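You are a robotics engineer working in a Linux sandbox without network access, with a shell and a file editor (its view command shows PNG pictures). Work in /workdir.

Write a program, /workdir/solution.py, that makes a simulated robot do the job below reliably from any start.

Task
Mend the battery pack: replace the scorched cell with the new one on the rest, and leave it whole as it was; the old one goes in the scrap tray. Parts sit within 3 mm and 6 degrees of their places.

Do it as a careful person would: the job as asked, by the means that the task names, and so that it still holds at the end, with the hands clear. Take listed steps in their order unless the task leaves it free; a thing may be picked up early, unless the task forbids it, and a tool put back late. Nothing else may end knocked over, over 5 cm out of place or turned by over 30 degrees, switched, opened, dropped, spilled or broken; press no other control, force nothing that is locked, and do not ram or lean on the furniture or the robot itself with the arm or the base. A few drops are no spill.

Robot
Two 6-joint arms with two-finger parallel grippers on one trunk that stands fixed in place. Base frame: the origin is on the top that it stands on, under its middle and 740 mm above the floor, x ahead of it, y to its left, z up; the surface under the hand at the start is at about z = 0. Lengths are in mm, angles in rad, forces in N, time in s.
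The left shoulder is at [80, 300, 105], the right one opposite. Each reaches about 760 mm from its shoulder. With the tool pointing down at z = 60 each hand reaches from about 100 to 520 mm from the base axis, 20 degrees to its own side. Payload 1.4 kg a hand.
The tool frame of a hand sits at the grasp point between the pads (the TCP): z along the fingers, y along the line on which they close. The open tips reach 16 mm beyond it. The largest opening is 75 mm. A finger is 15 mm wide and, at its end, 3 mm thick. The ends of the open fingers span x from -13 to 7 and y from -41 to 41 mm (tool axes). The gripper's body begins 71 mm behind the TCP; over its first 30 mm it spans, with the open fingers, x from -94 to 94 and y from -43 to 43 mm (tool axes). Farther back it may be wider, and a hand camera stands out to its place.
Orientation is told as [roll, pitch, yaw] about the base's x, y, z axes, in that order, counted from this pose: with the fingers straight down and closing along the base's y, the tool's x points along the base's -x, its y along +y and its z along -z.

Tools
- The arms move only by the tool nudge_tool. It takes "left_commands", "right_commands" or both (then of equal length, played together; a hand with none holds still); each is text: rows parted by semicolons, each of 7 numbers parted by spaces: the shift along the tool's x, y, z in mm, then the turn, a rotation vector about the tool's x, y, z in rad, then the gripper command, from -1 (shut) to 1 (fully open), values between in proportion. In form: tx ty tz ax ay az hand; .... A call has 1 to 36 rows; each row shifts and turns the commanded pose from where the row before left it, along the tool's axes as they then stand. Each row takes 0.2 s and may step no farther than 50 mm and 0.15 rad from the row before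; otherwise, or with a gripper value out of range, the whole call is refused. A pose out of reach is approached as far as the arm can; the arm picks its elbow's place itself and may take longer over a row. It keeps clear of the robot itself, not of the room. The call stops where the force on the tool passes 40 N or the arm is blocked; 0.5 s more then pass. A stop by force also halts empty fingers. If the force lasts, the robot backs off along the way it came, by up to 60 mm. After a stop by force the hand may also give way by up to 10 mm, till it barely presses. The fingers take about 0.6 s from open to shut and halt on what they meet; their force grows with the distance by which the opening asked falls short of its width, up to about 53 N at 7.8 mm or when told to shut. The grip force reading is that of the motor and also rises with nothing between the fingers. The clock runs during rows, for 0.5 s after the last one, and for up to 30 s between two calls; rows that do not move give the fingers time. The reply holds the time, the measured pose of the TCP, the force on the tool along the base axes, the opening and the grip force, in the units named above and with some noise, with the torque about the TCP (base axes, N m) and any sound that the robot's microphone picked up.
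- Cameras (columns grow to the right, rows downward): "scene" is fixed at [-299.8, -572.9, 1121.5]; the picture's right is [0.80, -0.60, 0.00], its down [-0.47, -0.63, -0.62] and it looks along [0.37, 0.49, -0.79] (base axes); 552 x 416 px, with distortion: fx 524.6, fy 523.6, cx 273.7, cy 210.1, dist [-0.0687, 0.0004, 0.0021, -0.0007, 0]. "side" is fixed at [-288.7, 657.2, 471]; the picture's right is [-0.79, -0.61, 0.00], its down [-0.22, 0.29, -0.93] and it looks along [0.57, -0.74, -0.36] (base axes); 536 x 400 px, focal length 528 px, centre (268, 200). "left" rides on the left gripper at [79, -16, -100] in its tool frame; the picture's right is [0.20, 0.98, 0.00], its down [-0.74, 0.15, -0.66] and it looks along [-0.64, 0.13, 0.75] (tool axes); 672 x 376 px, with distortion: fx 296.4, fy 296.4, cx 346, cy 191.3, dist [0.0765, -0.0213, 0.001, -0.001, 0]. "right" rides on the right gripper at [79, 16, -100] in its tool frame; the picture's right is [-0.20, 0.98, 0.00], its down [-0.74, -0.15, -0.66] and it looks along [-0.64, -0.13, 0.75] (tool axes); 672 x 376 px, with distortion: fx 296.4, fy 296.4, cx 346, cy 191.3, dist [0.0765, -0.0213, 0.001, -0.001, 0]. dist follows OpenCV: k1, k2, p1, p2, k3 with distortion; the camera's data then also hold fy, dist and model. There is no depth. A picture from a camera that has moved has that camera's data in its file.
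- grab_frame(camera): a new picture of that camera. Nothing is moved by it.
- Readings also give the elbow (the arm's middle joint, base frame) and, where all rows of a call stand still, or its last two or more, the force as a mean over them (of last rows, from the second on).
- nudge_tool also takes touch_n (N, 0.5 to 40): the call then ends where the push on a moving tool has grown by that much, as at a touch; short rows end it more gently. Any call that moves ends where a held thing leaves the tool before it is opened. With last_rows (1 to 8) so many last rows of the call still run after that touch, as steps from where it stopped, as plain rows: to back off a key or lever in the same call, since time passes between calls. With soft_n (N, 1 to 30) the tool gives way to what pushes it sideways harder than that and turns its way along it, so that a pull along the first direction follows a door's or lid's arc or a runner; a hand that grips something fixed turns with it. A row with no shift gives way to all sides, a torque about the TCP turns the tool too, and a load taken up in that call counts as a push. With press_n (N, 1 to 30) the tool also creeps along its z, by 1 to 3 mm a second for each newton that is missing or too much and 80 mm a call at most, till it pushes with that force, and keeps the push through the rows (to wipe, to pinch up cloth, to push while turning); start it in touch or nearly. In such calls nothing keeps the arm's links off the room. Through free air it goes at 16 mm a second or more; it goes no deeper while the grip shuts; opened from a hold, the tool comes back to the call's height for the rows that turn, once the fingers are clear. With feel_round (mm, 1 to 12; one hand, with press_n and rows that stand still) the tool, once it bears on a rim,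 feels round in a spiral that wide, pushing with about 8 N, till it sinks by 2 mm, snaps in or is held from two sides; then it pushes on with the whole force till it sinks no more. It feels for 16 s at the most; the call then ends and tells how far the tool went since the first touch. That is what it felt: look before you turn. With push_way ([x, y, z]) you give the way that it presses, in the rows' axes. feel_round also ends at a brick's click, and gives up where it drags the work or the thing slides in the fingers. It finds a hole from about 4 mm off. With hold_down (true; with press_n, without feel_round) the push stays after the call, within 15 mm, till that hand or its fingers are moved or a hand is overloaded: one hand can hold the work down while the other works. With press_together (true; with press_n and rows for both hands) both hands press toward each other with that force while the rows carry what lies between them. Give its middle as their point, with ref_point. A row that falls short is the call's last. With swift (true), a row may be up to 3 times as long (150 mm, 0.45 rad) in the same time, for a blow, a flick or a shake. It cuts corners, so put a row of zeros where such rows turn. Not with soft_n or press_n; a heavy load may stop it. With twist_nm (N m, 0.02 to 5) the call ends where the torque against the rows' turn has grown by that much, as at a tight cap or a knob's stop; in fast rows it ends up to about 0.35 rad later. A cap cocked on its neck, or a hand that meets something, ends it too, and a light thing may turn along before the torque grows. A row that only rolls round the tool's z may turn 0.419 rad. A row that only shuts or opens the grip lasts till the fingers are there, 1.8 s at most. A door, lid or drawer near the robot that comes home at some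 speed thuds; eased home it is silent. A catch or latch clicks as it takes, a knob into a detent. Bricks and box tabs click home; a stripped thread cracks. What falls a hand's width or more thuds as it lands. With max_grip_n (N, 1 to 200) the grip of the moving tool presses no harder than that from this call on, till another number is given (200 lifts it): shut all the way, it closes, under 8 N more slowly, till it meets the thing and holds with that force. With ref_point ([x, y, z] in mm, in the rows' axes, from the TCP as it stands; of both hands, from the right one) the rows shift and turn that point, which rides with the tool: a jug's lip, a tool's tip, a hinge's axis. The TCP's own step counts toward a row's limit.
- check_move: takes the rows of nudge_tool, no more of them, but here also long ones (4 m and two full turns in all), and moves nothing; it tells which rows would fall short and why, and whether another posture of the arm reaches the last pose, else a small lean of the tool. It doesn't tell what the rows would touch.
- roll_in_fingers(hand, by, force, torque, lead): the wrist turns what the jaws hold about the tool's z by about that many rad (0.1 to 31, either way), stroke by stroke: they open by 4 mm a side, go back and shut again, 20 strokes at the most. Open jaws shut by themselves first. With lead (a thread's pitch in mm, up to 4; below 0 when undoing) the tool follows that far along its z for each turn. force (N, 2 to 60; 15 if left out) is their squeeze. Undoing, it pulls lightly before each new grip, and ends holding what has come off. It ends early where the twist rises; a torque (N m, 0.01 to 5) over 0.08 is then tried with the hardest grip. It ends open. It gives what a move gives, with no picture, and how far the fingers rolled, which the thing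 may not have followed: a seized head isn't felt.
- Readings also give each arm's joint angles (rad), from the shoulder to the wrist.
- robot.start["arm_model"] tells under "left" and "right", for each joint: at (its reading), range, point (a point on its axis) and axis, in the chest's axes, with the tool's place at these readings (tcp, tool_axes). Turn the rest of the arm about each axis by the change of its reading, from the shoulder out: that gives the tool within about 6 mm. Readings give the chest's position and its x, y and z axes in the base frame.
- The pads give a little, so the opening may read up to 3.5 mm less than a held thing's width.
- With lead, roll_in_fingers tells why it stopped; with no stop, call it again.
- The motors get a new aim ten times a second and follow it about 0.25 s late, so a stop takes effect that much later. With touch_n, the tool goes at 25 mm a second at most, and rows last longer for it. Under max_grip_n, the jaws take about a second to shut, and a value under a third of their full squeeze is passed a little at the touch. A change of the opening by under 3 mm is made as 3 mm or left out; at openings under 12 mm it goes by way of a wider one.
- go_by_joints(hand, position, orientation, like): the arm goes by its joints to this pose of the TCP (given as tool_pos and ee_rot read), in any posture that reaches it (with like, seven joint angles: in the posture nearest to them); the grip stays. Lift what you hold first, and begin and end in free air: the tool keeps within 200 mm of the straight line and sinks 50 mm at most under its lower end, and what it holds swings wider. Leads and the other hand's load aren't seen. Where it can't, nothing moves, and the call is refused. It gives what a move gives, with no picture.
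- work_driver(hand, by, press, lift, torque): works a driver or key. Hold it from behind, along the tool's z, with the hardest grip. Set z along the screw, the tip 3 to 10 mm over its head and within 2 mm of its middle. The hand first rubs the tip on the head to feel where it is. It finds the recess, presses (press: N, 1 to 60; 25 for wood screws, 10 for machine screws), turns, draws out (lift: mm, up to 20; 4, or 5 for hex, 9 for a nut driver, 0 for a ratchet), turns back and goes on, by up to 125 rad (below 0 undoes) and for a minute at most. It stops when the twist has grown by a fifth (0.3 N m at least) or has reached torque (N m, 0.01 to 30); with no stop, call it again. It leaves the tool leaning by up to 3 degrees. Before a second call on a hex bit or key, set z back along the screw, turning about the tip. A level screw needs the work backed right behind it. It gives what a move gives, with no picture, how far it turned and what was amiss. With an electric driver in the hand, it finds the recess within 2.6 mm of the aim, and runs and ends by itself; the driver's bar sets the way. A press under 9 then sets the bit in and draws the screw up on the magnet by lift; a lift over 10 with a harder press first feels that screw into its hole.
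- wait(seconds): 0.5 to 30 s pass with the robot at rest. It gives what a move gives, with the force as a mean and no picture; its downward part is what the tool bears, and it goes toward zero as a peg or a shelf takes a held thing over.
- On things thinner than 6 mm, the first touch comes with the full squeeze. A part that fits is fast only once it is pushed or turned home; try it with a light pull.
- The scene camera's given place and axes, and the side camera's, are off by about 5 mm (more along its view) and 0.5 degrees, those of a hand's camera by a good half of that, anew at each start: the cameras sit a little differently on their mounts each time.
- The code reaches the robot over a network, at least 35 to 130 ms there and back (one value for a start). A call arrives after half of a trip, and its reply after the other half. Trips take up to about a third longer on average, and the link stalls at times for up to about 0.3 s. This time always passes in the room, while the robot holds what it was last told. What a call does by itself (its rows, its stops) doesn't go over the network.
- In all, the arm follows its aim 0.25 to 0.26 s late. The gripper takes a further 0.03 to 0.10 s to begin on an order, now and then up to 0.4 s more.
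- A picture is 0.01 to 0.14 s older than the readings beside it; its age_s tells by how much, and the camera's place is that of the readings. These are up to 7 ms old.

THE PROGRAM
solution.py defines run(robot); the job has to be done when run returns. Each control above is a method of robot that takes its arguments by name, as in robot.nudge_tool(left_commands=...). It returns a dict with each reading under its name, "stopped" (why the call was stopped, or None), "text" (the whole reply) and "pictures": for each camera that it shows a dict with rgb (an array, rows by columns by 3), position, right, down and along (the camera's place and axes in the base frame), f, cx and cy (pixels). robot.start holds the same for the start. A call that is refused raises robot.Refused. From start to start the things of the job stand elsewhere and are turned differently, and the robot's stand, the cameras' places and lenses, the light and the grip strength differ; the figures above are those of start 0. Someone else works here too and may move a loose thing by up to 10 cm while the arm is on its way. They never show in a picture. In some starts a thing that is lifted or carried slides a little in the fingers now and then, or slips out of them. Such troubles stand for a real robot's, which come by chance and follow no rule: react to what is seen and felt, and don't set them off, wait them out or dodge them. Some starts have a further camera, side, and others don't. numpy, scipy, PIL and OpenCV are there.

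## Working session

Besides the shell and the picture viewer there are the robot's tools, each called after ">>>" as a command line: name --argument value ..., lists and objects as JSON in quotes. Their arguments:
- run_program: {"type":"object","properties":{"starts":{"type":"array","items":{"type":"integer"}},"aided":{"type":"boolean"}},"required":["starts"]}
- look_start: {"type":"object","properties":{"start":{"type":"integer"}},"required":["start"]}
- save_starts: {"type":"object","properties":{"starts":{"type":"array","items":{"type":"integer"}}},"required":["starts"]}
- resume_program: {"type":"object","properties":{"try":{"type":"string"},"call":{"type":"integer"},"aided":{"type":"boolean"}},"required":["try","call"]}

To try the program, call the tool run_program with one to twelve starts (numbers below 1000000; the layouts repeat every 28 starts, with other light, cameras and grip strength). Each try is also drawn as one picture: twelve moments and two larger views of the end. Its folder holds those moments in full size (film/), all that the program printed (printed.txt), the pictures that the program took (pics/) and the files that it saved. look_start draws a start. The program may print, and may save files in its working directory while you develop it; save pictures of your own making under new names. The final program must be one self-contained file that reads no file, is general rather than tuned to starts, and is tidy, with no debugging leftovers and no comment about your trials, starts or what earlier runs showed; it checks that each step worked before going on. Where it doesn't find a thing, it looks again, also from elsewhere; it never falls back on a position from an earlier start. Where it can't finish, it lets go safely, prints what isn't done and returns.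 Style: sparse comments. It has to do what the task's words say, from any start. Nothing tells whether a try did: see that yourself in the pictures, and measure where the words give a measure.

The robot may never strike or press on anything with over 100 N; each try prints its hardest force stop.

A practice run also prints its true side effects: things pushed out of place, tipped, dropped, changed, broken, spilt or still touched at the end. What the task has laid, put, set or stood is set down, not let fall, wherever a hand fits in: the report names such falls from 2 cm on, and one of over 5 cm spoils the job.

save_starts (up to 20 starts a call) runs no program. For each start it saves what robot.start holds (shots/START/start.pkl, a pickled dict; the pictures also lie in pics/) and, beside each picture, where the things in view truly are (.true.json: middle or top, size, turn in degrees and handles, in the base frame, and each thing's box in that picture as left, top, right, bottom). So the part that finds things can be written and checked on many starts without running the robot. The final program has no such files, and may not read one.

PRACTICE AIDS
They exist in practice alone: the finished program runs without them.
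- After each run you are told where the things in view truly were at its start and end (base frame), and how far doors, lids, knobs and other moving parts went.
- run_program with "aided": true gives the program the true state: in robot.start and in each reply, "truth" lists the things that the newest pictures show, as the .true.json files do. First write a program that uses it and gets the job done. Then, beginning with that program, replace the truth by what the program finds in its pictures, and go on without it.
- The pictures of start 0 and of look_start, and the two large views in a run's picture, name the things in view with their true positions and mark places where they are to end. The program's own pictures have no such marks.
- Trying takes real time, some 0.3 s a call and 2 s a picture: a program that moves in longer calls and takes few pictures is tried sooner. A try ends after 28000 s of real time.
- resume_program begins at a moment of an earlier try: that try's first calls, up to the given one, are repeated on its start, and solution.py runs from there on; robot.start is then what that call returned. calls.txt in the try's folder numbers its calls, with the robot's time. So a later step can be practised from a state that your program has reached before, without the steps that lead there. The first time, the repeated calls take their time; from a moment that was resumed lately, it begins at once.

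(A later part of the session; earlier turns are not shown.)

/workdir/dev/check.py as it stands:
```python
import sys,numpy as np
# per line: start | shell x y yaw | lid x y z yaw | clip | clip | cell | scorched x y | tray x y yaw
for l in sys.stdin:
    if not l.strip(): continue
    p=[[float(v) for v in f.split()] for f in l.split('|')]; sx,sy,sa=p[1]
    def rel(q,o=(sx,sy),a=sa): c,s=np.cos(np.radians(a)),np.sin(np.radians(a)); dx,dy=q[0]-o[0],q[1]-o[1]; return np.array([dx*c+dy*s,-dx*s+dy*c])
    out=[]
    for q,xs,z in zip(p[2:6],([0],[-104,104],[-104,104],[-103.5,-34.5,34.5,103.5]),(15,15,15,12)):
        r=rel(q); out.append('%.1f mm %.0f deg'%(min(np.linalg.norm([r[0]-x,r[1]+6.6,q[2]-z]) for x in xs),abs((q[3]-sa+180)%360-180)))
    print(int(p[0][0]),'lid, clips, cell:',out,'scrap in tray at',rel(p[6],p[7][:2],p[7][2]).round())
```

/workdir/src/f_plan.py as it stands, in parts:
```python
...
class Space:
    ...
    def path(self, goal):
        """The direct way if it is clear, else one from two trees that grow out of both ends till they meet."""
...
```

>>> run_program --starts '[3048,3049,3050,3051,3052,3053,3054,3055,3056,3057,3058,3059]'

```text
start 3048: the program ran to its end; ended at 557 s after 291 calls; force stops 0; side effects: none; picture: runs/078_start3048/film.png
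truly, at the start (base frame, mm): battery shell middle [168.0, -78.0, 8.0], turned -80.0 degrees; cell middle [360.0, -63.0, 9.0], turned 176.0 degrees; battery lid middle [162.0, -79.0, 15.0], turned -80.0 degrees; lid clip middle [145.0, 24.0, 15.0], turned -80.0 degrees; lid clip middle [179.0, -182.0, 15.0], turned -80.0 degrees; scrap tray top [306.0, -298.0, 4.0], turned 95.0 degrees; leaflet middle [525.0, -211.0, 133.0], turned -86.0 degrees; scrap tray middle [306.0, -298.0, 14.0], turned 95.0 degrees; switch plate middle [400.0, 430.0, 16.0], turned -90.0 degrees; orange keycap middle [281.0, 372.0, 12.0], turned -90.0 degrees; thumb nut middle [340.0, 430.0, 12.0], turned 0.0 degrees; keycap board middle [315.0, 430.0, 7.0], turned -90.0 degrees; purple keycap middle [281.0, 430.0, 12.0], turned -90.0 degrees; red keycap middle [223.0, 372.0, 12.0], turned -90.0 degrees; rest middle [320.0, 110.0, 7.0], turned -90.0 degrees; blue keycap middle [223.0, 430.0, 12.0], turned -90.0 degrees
truly, at the end (base frame, mm): battery shell middle [166.0, -78.0, 8.0], turned -80.0 degrees; cell middle [165.0, -114.0, 12.0], turned -80.0 degrees; battery lid middle [160.0, -79.0, 15.0], turned -80.0 degrees; lid clip middle [142.0, 23.0, 15.0], turned -81.0 degrees; lid clip middle [177.0, -182.0, 15.0], turned -81.0 degrees; scrap tray top [306.0, -298.0, 4.0], turned 95.0 degrees; red keycap middle [223.0, 372.0, 12.0], turned -90.0 degrees; orange keycap middle [281.0, 372.0, 12.0], turned -90.0 degrees; scrap tray middle [306.0, -298.0, 14.0], turned 95.0 degrees; blue keycap middle [223.0, 430.0, 12.0], turned -90.0 degrees
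The pack is mended.

start 3049: the program ran to its end; ended at 617 s after 302 calls; force stops 0; side effects: none; picture: runs/078_start3049/film.png
truly, at the start (base frame, mm): battery shell middle [199.0, -76.0, 8.0], turned -52.0 degrees; cell middle [288.0, 212.0, 9.0], turned 111.0 degrees; battery lid middle [194.0, -80.0, 15.0], turned -52.0 degrees; lid clip middle [130.0, 2.0, 15.0], turned -52.0 degrees; lid clip middle [259.0, -161.0, 15.0], turned -52.0 degrees; scrap tray top [397.0, -297.0, 4.0], turned -80.0 degrees; scrap tray middle [397.0, -297.0, 14.0], turned -80.0 degrees; rest middle [370.0, 160.0, 7.0], turned -90.0 degrees; orange keycap middle [331.0, 422.0, 12.0], turned -90.0 degrees; red keycap middle [273.0, 422.0, 12.0], turned -90.0 degrees; thumb nut middle [390.0, 480.0, 12.0], turned 0.0 degrees; switch plate middle [450.0, 480.0, 16.0], turned -90.0 degrees; keycap board middle [365.0, 480.0, 7.0], turned -90.0 degrees; purple keycap middle [331.0, 480.0, 12.0], turned -90.0 degrees; blue keycap middle [273.0, 480.0, 12.0], turned -90.0 degrees; green keycap middle [331.0, 538.0, 12.0], turned -90.0 degrees
truly, at the end (base frame, mm): battery shell middle [198.0, -77.0, 8.0], turned -52.0 degrees; cell middle [213.0, -108.0, 12.0], turned -52.0 degrees; battery lid middle [192.0, -81.0, 15.0], turned -52.0 degrees; lid clip middle [129.0, 1.0, 15.0], turned -53.0 degrees; lid clip middle [256.0, -163.0, 15.0], turned -52.0 degrees; scorched cell middle [398.0, -299.0, 13.0], turned 102.0 degrees; red keycap middle [273.0, 422.0, 12.0], turned -90.0 degrees
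Could not put in the new cell this time: the new cell has to be reached another way.
Could not put in the new cell this time: the new cell has moved.
The pack is mended.

start 3050: the program ran to its end; ended at 619 s after 292 calls; force stops 0; side effects: none; picture: runs/078_start3050/film.png
truly, at the start (base frame, mm): battery shell middle [188.0, -30.0, 8.0], turned -60.0 degrees; cell middle [508.0, 320.0, 9.0], turned -29.0 degrees; battery lid middle [183.0, -33.0, 15.0], turned -60.0 degrees; lid clip middle [131.0, 57.0, 15.0], turned -60.0 degrees; lid clip middle [235.0, -123.0, 15.0], turned -60.0 degrees; scrap tray top [369.0, -202.0, 4.0], turned 103.0 degrees; rest middle [370.0, 260.0, 7.0], turned -90.0 degrees; scrap tray middle [369.0, -202.0, 14.0], turned 103.0 degrees; orange keycap middle [331.0, 522.0, 12.0], turned -90.0 degrees; red keycap middle [273.0, 522.0, 12.0], turned -90.0 degrees; switch plate middle [450.0, 580.0, 16.0], turned -90.0 degrees; keycap board middle [365.0, 580.0, 7.0], turned -90.0 degrees; leaflet middle [585.0, -40.0, 133.0], turned -103.0 degrees; blue keycap middle [273.0, 580.0, 12.0], turned -90.0 degrees
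truly, at the end (base frame, mm): battery shell middle [185.0, -29.0, 8.0], turned -59.0 degrees; cell middle [196.0, -62.0, 12.0], turned -60.0 degrees; battery lid middle [179.0, -33.0, 15.0], turned -60.0 degrees; lid clip middle [127.0, 57.0, 15.0], turned -60.0 degrees; lid clip middle [232.0, -122.0, 15.0], turned -59.0 degrees; scorched cell middle [373.0, -201.0, 13.0], turned 163.0 degrees; scrap tray top [369.0, -202.0, 4.0], turned 103.0 degrees
The pack is mended.

start 3051: the program ran to its end; ended at 571 s after 287 calls; force stops 0; side effects: none; picture: runs/078_start3051/film.png
truly, at the start (base frame, mm): battery shell middle [425.0, -124.0, 8.0], turned -93.0 degrees; cell middle [366.0, 144.0, 9.0], turned -49.0 degrees; battery lid middle [419.0, -124.0, 15.0], turned -93.0 degrees; lid clip middle [425.0, -20.0, 15.0], turned -93.0 degrees; lid clip middle [413.0, -227.0, 15.0], turned -93.0 degrees; scrap tray top [239.0, -152.0, 4.0], turned -121.0 degrees; rest middle [370.0, 260.0, 7.0], turned -90.0 degrees; scrap tray middle [239.0, -152.0, 14.0], turned -121.0 degrees; orange keycap middle [331.0, 522.0, 12.0], turned -90.0 degrees; red keycap middle [273.0, 522.0, 12.0], turned -90.0 degrees; leaflet middle [610.0, -89.0, 133.0], turned -95.0 degrees; switch plate middle [450.0, 580.0, 16.0], turned -90.0 degrees; keycap board middle [365.0, 580.0, 7.0], turned -90.0 degrees; purple keycap middle [331.0, 580.0, 12.0], turned -90.0 degrees; blue keycap middle [273.0, 580.0, 12.0], turned -90.0 degrees; green keycap middle [331.0, 638.0, 12.0], turned -90.0 degrees
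truly, at the end (base frame, mm): battery shell middle [422.0, -125.0, 8.0], turned -93.0 degrees; cell middle [413.0, -159.0, 12.0], turned -93.0 degrees; battery lid middle [415.0, -124.0, 15.0], turned -93.0 degrees; lid clip middle [420.0, -21.0, 15.0], turned -93.0 degrees; lid clip middle [410.0, -228.0, 15.0], turned -93.0 degrees; scorched cell middle [237.0, -154.0, 13.0], turned -90.0 degrees; scrap tray top [239.0, -152.0, 4.0], turned -121.0 degrees
The pack is mended.

start 3052: the program ran to its end; ended at 648 s after 302 calls; force stops 0; side effects: none; picture: runs/078_start3052/film.png
truly, at the start (base frame, mm): battery shell middle [135.0, 2.0, 8.0], turned -81.0 degrees; cell middle [338.0, 193.0, 9.0], turned 94.0 degrees; battery lid middle [128.0, 0.0, 15.0], turned -81.0 degrees; lid clip middle [112.0, 103.0, 15.0], turned -81.0 degrees; lid clip middle [145.0, -102.0, 15.0], turned -81.0 degrees; scrap tray top [300.0, -164.0, 4.0], turned -54.0 degrees; rest middle [270.0, 260.0, 7.0], turned -90.0 degrees; scrap tray middle [300.0, -164.0, 14.0], turned -54.0 degrees; switch plate middle [350.0, 580.0, 16.0], turned -90.0 degrees; leaflet middle [517.0, 4.0, 133.0], turned -93.0 degrees; keycap board middle [265.0, 580.0, 7.0], turned -90.0 degrees; blue keycap middle [173.0, 580.0, 12.0], turned -90.0 degrees; green keycap middle [231.0, 638.0, 12.0], turned -90.0 degrees; yellow keycap middle [173.0, 638.0, 12.0], turned -90.0 degrees
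truly, at the end (base frame, mm): battery shell middle [135.0, 2.0, 8.0], turned -80.0 degrees; cell middle [134.0, -33.0, 12.0], turned -80.0 degrees; battery lid middle [129.0, 0.0, 15.0], turned -80.0 degrees; lid clip middle [111.0, 103.0, 15.0], turned -81.0 degrees; lid clip middle [146.0, -102.0, 15.0], turned -80.0 degrees; scrap tray top [300.0, -164.0, 4.0], turned -54.0 degrees; rest middle [270.0, 260.0, 7.0], turned -90.0 degrees; scrap tray middle [300.0, -164.0, 14.0], turned -54.0 degrees
Could not put on a clip this time: the pack is not where it was.
The pack is mended.

start 3053: the program ran to its end; ended at 592 s after 283 calls; force stops 0; side effects: none; picture: runs/078_start3053/film.png
truly, at the start (base frame, mm): battery shell middle [221.0, -15.0, 8.0], turned -35.0 degrees; cell middle [72.0, 129.0, 9.0], turned 25.0 degrees; battery lid middle [217.0, -20.0, 15.0], turned -35.0 degrees; lid clip middle [132.0, 39.0, 15.0], turned -35.0 degrees; lid clip middle [303.0, -79.0, 15.0], turned -35.0 degrees; scrap tray top [286.0, -288.0, 4.0], turned -125.0 degrees; scrap tray middle [286.0, -288.0, 14.0], turned -125.0 degrees; rest middle [270.0, 260.0, 7.0], turned -90.0 degrees; leaflet middle [523.0, -34.0, 133.0], turned -89.0 degrees; orange keycap middle [231.0, 522.0, 12.0], turned -90.0 degrees; switch plate middle [350.0, 580.0, 16.0], turned -90.0 degrees; keycap board middle [265.0, 580.0, 7.0], turned -90.0 degrees; red keycap middle [173.0, 522.0, 12.0], turned -90.0 degrees
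truly, at the end (base frame, mm): battery shell middle [222.0, -17.0, 8.0], turned -34.0 degrees; cell middle [246.0, -42.0, 12.0], turned -34.0 degrees; battery lid middle [218.0, -22.0, 15.0], turned -34.0 degrees; lid clip middle [132.0, 36.0, 15.0], turned -35.0 degrees; lid clip middle [304.0, -81.0, 15.0], turned -34.0 degrees; scorched cell middle [283.0, -290.0, 13.0], turned -124.0 degrees; scrap tray top [286.0, -288.0, 4.0], turned -125.0 degrees; rest middle [270.0, 260.0, 7.0], turned -90.0 degrees
The pack is mended.

start 3054: the program ran to its end; ended at 636 s after 309 calls; force stops 0; side effects: none; picture: runs/078_start3054/film.png
truly, at the start (base frame, mm): battery shell middle [368.0, -134.0, 8.0], turned -58.0 degrees; cell middle [323.0, 219.0, 9.0], turned 2.0 degrees; battery lid middle [362.0, -137.0, 15.0], turned -58.0 degrees; lid clip middle [308.0, -48.0, 15.0], turned -58.0 degrees; lid clip middle [417.0, -226.0, 15.0], turned -58.0 degrees; scrap tray top [391.0, -379.0, 4.0], turned -93.0 degrees; scrap tray middle [391.0, -379.0, 14.0], turned -93.0 degrees; switch plate middle [400.0, 430.0, 16.0], turned -90.0 degrees; orange keycap middle [281.0, 372.0, 12.0], turned -90.0 degrees; thumb nut middle [340.0, 430.0, 12.0], turned 0.0 degrees; keycap board middle [315.0, 430.0, 7.0], turned -90.0 degrees; purple keycap middle [281.0, 430.0, 12.0], turned -90.0 degrees; red keycap middle [223.0, 372.0, 12.0], turned -90.0 degrees; rest middle [320.0, 110.0, 7.0], turned -90.0 degrees; leaflet middle [592.0, -139.0, 133.0], turned -89.0 degrees; blue keycap middle [223.0, 430.0, 12.0], turned -90.0 degrees
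truly, at the end (base frame, mm): battery shell middle [367.0, -132.0, 8.0], turned -58.0 degrees; cell middle [379.0, -165.0, 12.0], turned -58.0 degrees; battery lid middle [362.0, -136.0, 15.0], turned -58.0 degrees; lid clip middle [307.0, -47.0, 15.0], turned -59.0 degrees; lid clip middle [416.0, -224.0, 15.0], turned -58.0 degrees; scorched cell middle [392.0, -378.0, 13.0], turned -122.0 degrees; scrap tray top [391.0, -379.0, 4.0], turned -93.0 degrees; red keycap middle [223.0, 372.0, 12.0], turned -90.0 degrees; orange keycap middle [281.0, 372.0, 12.0], turned -90.0 degrees; blue keycap middle [223.0, 430.0, 12.0], turned -90.0 degrees; purple keycap middle [281.0, 430.0, 12.0], turned -90.0 degrees
The pack is mended.

start 3055: the program ran to its end; ended at 671 s after 337 calls; force stops 0; side effects: none; picture: runs/078_start3055/film.png
truly, at the start (base frame, mm): battery shell middle [251.0, -122.0, 8.0], turned -3.0 degrees; cell middle [179.0, 66.0, 9.0], turned -69.0 degrees; battery lid middle [250.0, -128.0, 15.0], turned -3.0 degrees; lid clip middle [146.0, -122.0, 15.0], turned -3.0 degrees; lid clip middle [354.0, -134.0, 15.0], turned -3.0 degrees; scrap tray top [494.0, -271.0, 4.0], turned -65.0 degrees; scrap tray middle [494.0, -271.0, 14.0], turned -65.0 degrees; leaflet middle [483.0, 53.0, 133.0], turned -44.0 degrees; rest middle [78.0, 92.0, 7.0], turned -45.0 degrees; switch plate middle [-92.0, 375.0, 16.0], turned -45.0 degrees
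truly, at the end (base frame, mm): battery shell middle [245.0, -125.0, 8.0], turned -3.0 degrees; cell middle [142.0, -125.0, 12.0], turned -3.0 degrees; cell middle [210.0, -129.0, 12.0], turned -3.0 degrees; cell middle [280.0, -133.0, 12.0], turned -3.0 degrees; cell middle [348.0, -137.0, 12.0], turned -3.0 degrees; battery lid middle [245.0, -131.0, 15.0], turned -3.0 degrees; lid clip middle [141.0, -125.0, 15.0], turned -3.0 degrees; lid clip middle [349.0, -137.0, 15.0], turned -3.0 degrees; scorched cell middle [505.0, -271.0, 13.0], turned 85.0 degrees; scrap tray top [492.0, -271.0, 4.0], turned -66.0 degrees
The pack is mended.

start 3056: the program ran to its end; ended at 685 s after 344 calls; force stops 0; side effects: none; picture: runs/078_start3056/film.png
truly, at the start (base frame, mm): battery shell middle [304.0, -145.0, 8.0], turned -73.0 degrees; cell middle [433.0, 94.0, 9.0], turned 151.0 degrees; battery lid middle [298.0, -147.0, 15.0], turned -73.0 degrees; lid clip middle [267.0, -48.0, 15.0], turned -73.0 degrees; lid clip middle [329.0, -246.0, 15.0], turned -73.0 degrees; scrap tray top [333.0, -389.0, 4.0], turned 152.0 degrees; orange keycap middle [331.0, 322.0, 12.0], turned -90.0 degrees; thumb nut middle [390.0, 380.0, 12.0], turned 0.0 degrees; switch plate middle [450.0, 380.0, 16.0], turned -90.0 degrees; keycap board middle [365.0, 380.0, 7.0], turned -90.0 degrees; purple keycap middle [331.0, 380.0, 12.0], turned -90.0 degrees; scrap tray middle [333.0, -389.0, 14.0], turned 152.0 degrees; red keycap middle [273.0, 322.0, 12.0], turned -90.0 degrees; leaflet middle [586.0, -301.0, 133.0], turned -102.0 degrees; blue keycap middle [273.0, 380.0, 12.0], turned -90.0 degrees; green keycap middle [331.0, 438.0, 12.0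], turned -90.0 degrees
truly, at the end (base frame, mm): battery shell middle [301.0, -144.0, 8.0], turned -72.0 degrees; cell middle [305.0, -179.0, 12.0], turned -73.0 degrees; battery lid middle [295.0, -147.0, 15.0], turned -72.0 degrees; lid clip middle [264.0, -47.0, 15.0], turned -73.0 degrees; lid clip middle [326.0, -245.0, 15.0], turned -72.0 degrees; scorched cell middle [336.0, -389.0, 13.0], turned -119.0 degrees; scrap tray top [333.0, -389.0, 4.0], turned 152.0 degrees; red keycap middle [273.0, 322.0, 12.0], turned -90.0 degrees; blue keycap middle [273.0, 380.0, 12.0], turned -90.0 degrees; orange keycap middle [331.0, 322.0, 12.0], turned -90.0 degrees; purple keycap middle [331.0, 380.0, 12.0], turned -90.0 degrees; scrap tray middle [333.0, -389.0, 14.0], turned 152.0 degrees; yellow keycap middle [273.0, 438.0, 12.0], turned -90.0 degrees
Could not take out the scorched cell this time: the fingers missed the scorched cell.
Could not put on a clip this time: the pack is not where it was.
The pack is mended.

start 3057: the program ran to its end; ended at 944 s after 473 calls; force stops 0; side effects: none; picture: runs/078_start3057/film.png
truly, at the start (base frame, mm): battery shell middle [377.0, 227.0, 8.0], turned -178.0 degrees; cell middle [561.0, 416.0, 9.0], turned -73.0 degrees; battery lid middle [377.0, 233.0, 15.0], turned -178.0 degrees; lid clip middle [481.0, 236.0, 15.0], turned -178.0 degrees; lid clip middle [273.0, 230.0, 15.0], turned -178.0 degrees; scrap tray top [218.0, 37.0, 4.0], turned -98.0 degrees; rest middle [516.0, 346.0, 7.0], turned -135.0 degrees; leaflet middle [509.0, 11.0, 133.0], turned -133.0 degrees; scrap tray middle [218.0, 37.0, 14.0], turned -98.0 degrees; orange keycap middle [674.0, 559.0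, 12.0], turned -135.0 degrees; red keycap middle [633.0, 600.0, 12.0], turned -135.0 degrees
truly, at the end (base frame, mm): battery shell middle [376.0, 227.0, 8.0], turned -179.0 degrees; cell middle [342.0, 233.0, 12.0], turned -179.0 degrees; battery lid middle [377.0, 234.0, 15.0], turned -179.0 degrees; lid clip middle [480.0, 236.0, 15.0], turned -179.0 degrees; lid clip middle [272.0, 231.0, 15.0], turned -177.0 degrees; scorched cell middle [217.0, 34.0, 13.0], turned -129.0 degrees; scrap tray top [218.0, 37.0, 4.0], turned -98.0 degrees
Could not take off a clip this time: the clip sits too tight.
Could not take out the scorched cell this time: the pack is not where it was.
Could not take out the scorched cell this time: the scorched cell sits too tight.
Could not put on a clip this time: the clip has moved.
Could not put on a clip this time: the right arm came too near the rest of the robot.
The pack is mended.

start 3058: the program ran to its end; ended at 705 s after 324 calls; force stops 0; side effects: none; picture: runs/078_start3058/film.png
truly, at the start (base frame, mm): battery shell middle [250.0, -195.0, 8.0], turned -87.0 degrees; cell middle [236.0, 154.0, 9.0], turned -81.0 degrees; battery lid middle [243.0, -195.0, 15.0], turned -87.0 degrees; lid clip middle [237.0, -91.0, 15.0], turned -87.0 degrees; lid clip middle [249.0, -299.0, 15.0], turned -87.0 degrees; scrap tray top [369.0, -66.0, 4.0], turned 4.0 degrees; rest middle [320.0, 210.0, 7.0], turned -90.0 degrees; orange keycap middle [281.0, 472.0, 12.0], turned -90.0 degrees; scrap tray middle [369.0, -66.0, 14.0], turned 4.0 degrees; switch plate middle [400.0, 530.0, 16.0], turned -90.0 degrees; red keycap middle [223.0, 472.0, 12.0], turned -90.0 degrees; keycap board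 middle [315.0, 530.0, 7.0], turned -90.0 degrees; purple keycap middle [281.0, 530.0, 12.0], turned -90.0 degrees; blue keycap middle [223.0, 530.0, 12.0], turned -90.0 degrees; leaflet middle [591.0, -34.0, 133.0], turned -89.0 degrees; green keycap middle [281.0, 588.0, 12.0], turned -90.0 degrees
truly, at the end (base frame, mm): battery shell middle [247.0, -195.0, 8.0], turned -86.0 degrees; battery lid middle [240.0, -196.0, 15.0], turned -86.0 degrees; lid clip middle [234.0, -92.0, 15.0], turned -86.0 degrees; lid clip middle [248.0, -300.0, 15.0], turned -86.0 degrees
Could not put in the new cell this time: the new cell is not home.
The pack is mended.

start 3059: the program ran to its end; ended at 668 s after 322 calls; force stops 0; side effects: none; picture: runs/078_start3059/film.png
truly, at the start (base frame, mm): battery shell middle [374.0, 198.0, 8.0], turned -173.0 degrees; cell middle [617.0, 374.0, 9.0], turned -77.0 degrees; battery lid middle [374.0, 204.0, 15.0], turned -173.0 degrees; lid clip middle [477.0, 216.0, 15.0], turned -173.0 degrees; lid clip middle [270.0, 192.0, 15.0], turned -173.0 degrees; scrap tray top [152.0, 39.0, 4.0], turned 167.0 degrees; rest middle [516.0, 346.0, 7.0], turned -135.0 degrees; leaflet middle [533.0, -3.0, 133.0], turned -138.0 degrees; scrap tray middle [152.0, 39.0, 14.0], turned 167.0 degrees; orange keycap middle [674.0, 559.0, 12.0], turned -135.0 degrees; red keycap middle [633.0, 600.0, 12.0], turned -135.0 degrees
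truly, at the end (base frame, mm): battery shell middle [373.0, 198.0, 8.0], turned -174.0 degrees; cell middle [338.0, 200.0, 12.0], turned -173.0 degrees; battery lid middle [373.0, 204.0, 15.0], turned -174.0 degrees; lid clip middle [475.0, 216.0, 15.0], turned -174.0 degrees; lid clip middle [269.0, 193.0, 15.0], turned -174.0 degrees; scorched cell middle [151.0, 41.0, 13.0], turned 16.0 degrees; scrap tray top [151.0, 39.0, 4.0], turned 167.0 degrees
Could not take out the scorched cell this time: the pack is not where it was.
Could not put in the new cell this time: the new cell is not home.
The pack is mended.
```

```bash
cd /workdir && python3 dev/check.py <<'E'
3048|166 -78 -80|160 -79 15 -80|142 23 15 -81|177 -182 15 -81|165 -114 12 -80|306 -298|306 -298 95
3049|198 -77 -52|192 -81 15 -52|129 1 15 -53|256 -163 15 -52|213 -108 12 -52|398 -299|397 -297 -80
3050|185 -29 -59|179 -33 15 -60|127 57 15 -60|232 -122 15 -59|196 -62 12 -60|373 -201|369 -202 103
3051|422 -125 -93|415 -124 15 -93|420 -21 15 -93|410 -228 15 -93|413 -159 12 -93|237 -154|239 -152 -121
3052|135 2 -80|129 0 15 -80|111 103 15 -81|146 -102 15 -80|134 -33 12 -80|300 -164|300 -164 -54
3053|222 -17 -34|218 -22 15 -34|132 36 15 -35|304 -81 15 -34|246 -42 12 -34|283 -290|286 -288 -125
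3054|367 -132 -58|362 -136 15 -58|307 -47 15 -59|416 -224 15 -58|379 -165 12 -58|392 -378|391 -379 -93
3055|245 -125 -3|245 -131 15 -3|141 -125 15 -3|349 -137 15 -3|280 -133 12 -3|505 -271|492 -271 -66
3056|301 -144 -72|295 -147 15 -72|264 -47 15 -73|326 -245 15 -72|305 -179 12 -73|336 -389|333 -389 152
3057|376 227 -179|377 234 15 -179|480 236 15 -179|272 231 15 -177|342 233 12 -179|217 34|218 37 -98
3058|247 -195 -86|240 -196 15 -86|234 -92 15 -86|248 -300 15 -86|243 -230 12 -86|369 -66|369 -66 4
3059|373 198 -174|373 204 15 -174|475 216 15 -174|269 193 15 -174|338 200 12 -173|151 41|151 39 167
E
python3 - <<'E'
import glob,cv2,numpy as np,os
ims=[]
for s in (3048,3052,3058):
    fs=sorted(glob.glob('/workdir/runs/078_start%d/pics/*.png'%s))
    for f in fs[-2:]:
        im=cv2.imread(f); im=cv2.resize(im,(672,376)); cv2.putText(im,'%d %s'%(s,os.path.basename(f)),(4,20),0,.6,(0,255,255),2); ims.append(im)
cv2.imwrite('/workdir/v/b.png',np.vstack([np.hstack(ims[i:i+2]) for i in range(0,6,2)]))
E
ls runs/078_start3058/pics | tr '\n' ' '
```

```text
3048 lid, clips, cell: ['0.5 mm 0 deg', '0.6 mm 1 deg', '0.7 mm 1 deg', '1.0 mm 0 deg'] scrap in tray at [ 0. -0.]
3049 lid, clips, cell: ['0.8 mm 0 deg', '0.3 mm 1 deg', '0.8 mm 0 deg', '1.1 mm 0 deg'] scrap in tray at [2. 1.]
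3050 lid, clips, cell: ['0.7 mm 1 deg', '1.2 mm 1 deg', '1.0 mm 0 deg', '1.1 mm 1 deg'] scrap in tray at [ 0. -4.]
3051 lid, clips, cell: ['0.8 mm 0 deg', '0.9 mm 0 deg', '0.5 mm 0 deg', '0.6 mm 0 deg'] scrap in tray at [ 3. -1.]
3052 lid, clips, cell: ['1.0 mm 0 deg', '0.6 mm 1 deg', '0.7 mm 0 deg', '0.5 mm 0 deg'] scrap in tray at [0. 0.]
3053 lid, clips, cell: ['0.6 mm 0 deg', '0.3 mm 1 deg', '0.6 mm 0 deg', '0.9 mm 0 deg'] scrap in tray at [ 3. -1.]
3054 lid, clips, cell: ['0.8 mm 0 deg', '0.8 mm 1 deg', '0.6 mm 0 deg', '0.7 mm 0 deg'] scrap in tray at [-1.  1.]
3055 lid, clips, cell: ['0.7 mm 0 deg', '1.2 mm 0 deg', '0.5 mm 0 deg', '1.0 mm 0 deg'] scrap in tray at [ 5. 12.]
3056 lid, clips, cell: ['1.0 mm 0 deg', '1.4 mm 1 deg', '0.9 mm 0 deg', '0.4 mm 1 deg'] scrap in tray at [-3. -1.]
3057 lid, clips, cell: ['1.2 mm 0 deg', '0.6 mm 0 deg', '0.8 mm 2 deg', '0.6 mm 0 deg'] scrap in tray at [ 3. -1.]
3058 lid, clips, cell: ['0.7 mm 0 deg', '0.9 mm 0 deg', '0.9 mm 0 deg', '0.2 mm 0 deg'] scrap in tray at [0. 0.]
3059 lid, clips, cell: ['0.9 mm 0 deg', '0.9 mm 0 deg', '0.7 mm 0 deg', '1.0 mm 1 deg'] scrap in tray at [ 0. -2.]
000_left.json 000_left.png 000_right.json 000_right.png 000_scene.json 000_scene.png 000_side.json 000_side.png 008_left.json 008_left.png 010_left.json 010_left.png 013_left.json 013_left.png 015_left.json 015_left.png 020_right.json 020_right.png 022_right.json 022_right.png 025_right.json 025_right.png 027_right.json 027_right.png 032_right.json 032_right.png 034_right.json 034_right.png 042_right.json 042_right.png 048_right.json 048_right.png 051_right.json 051_right.png 053_right.json 053_right.png 059_left.json 059_left.png 061_left.json 061_left.png 076_right.json 076_right.png 080_left.json 080_left.png 086_left.json 086_left.png 089_left.json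 089_left.png 091_left.json 091_left.png 097_right.json 097_right.png 099_right.json 099_right.png 112_left.json 112_left.png 117_right.json 117_right.png 122_right.json 122_right.png 126_right.json 126_right.png 128_right.json 128_right.png 135_right.json 135_right.png 140_right.json 140_right.png 144_left.json 144_left.png 148_right.json 148_right.png 151_left.json 151_left.png 154_left.json 154_left.png 158_right.json 158_right.png 160_right.json 160_right.png 172_left.json 172_left.png 178_right.json 178_right.png 184_right.json 184_right.png 188_left.json 188_left.png 191_left.json 191_left.png 193_left.json 193_left.png 195_left.json 195_left.png 205_left.json 205_left.png 208_left.json 208_left.png 232_right.json 232_right.png 235_left.json 235_left.png 239_left.json 239_left.png 241_left.json 241_left.png 248_right.json 248_right.png 252_left.json 252_left.png 255_right.json 255_right.png 257_right.json 257_right.png 267_right.json 267_right.png 280_right.json 280_right.png 285_right.json 285_right.png 287_right.json 287_right.png 294_right.json 294_right.png 296_right.json 296_right.png 301_right.json 301_right.png 312_left.json 312_left.png 314_left.json 314_left.png 321_left.json 321_left.png 323_left.json 323_left.png 334_left.json 334_left.png 347_right.json 347_right.png 349_right.json 349_right.png 355_right.json 355_right.png 360_right.json 360_right.png 362_right.json 362_right.png 
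```

View /workdir/v/b.png

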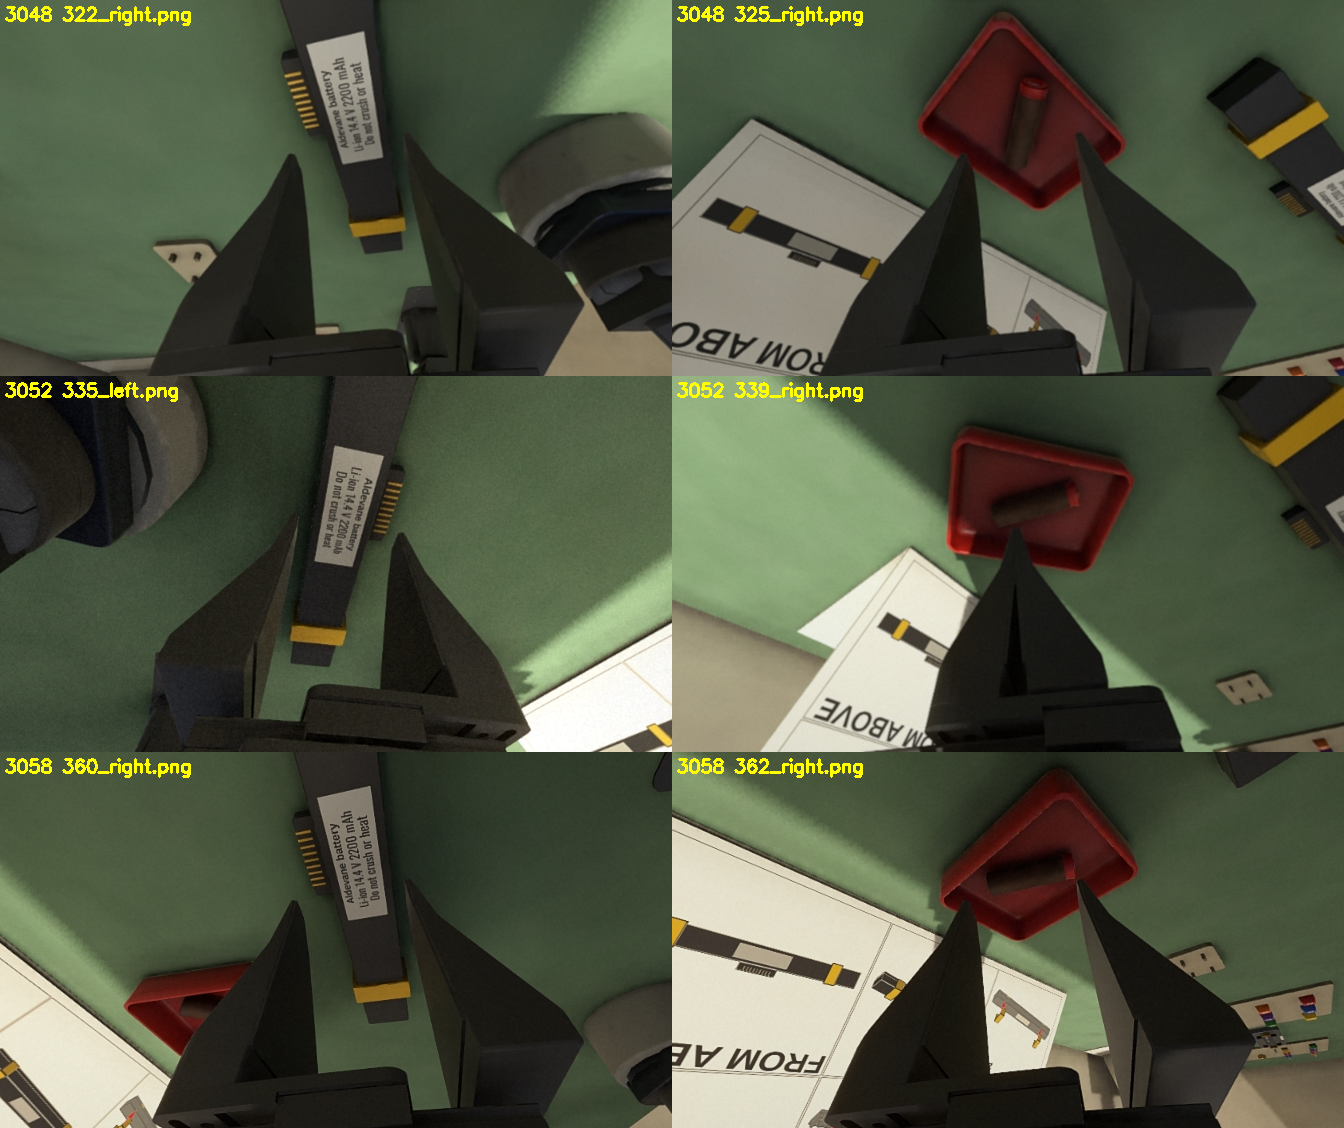

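```bash
cd /workdir && python3 - <<'E'
import glob,cv2,numpy as np,os
ims=[]
for n in (144,232,235,248,252,255):
    f=glob.glob('/workdir/runs/078_start3058/pics/%03d_*.png'%n)[0]
    im=cv2.imread(f); im=(255*(im/255.)**0.7).astype(np.uint8); im=cv2.resize(im,None,fx=1.3,fy=1.3,interpolation=cv2.INTER_CUBIC); cv2.putText(im,os.path.basename(f),(4,20),0,.6,(0,255,255),2); ims.append(im)
cv2.imwrite('/workdir/v/b.png',np.vstack([np.hstack(ims[i:i+2]) for i in range(0,6,2)]))
E
```

```text
(no output)
```

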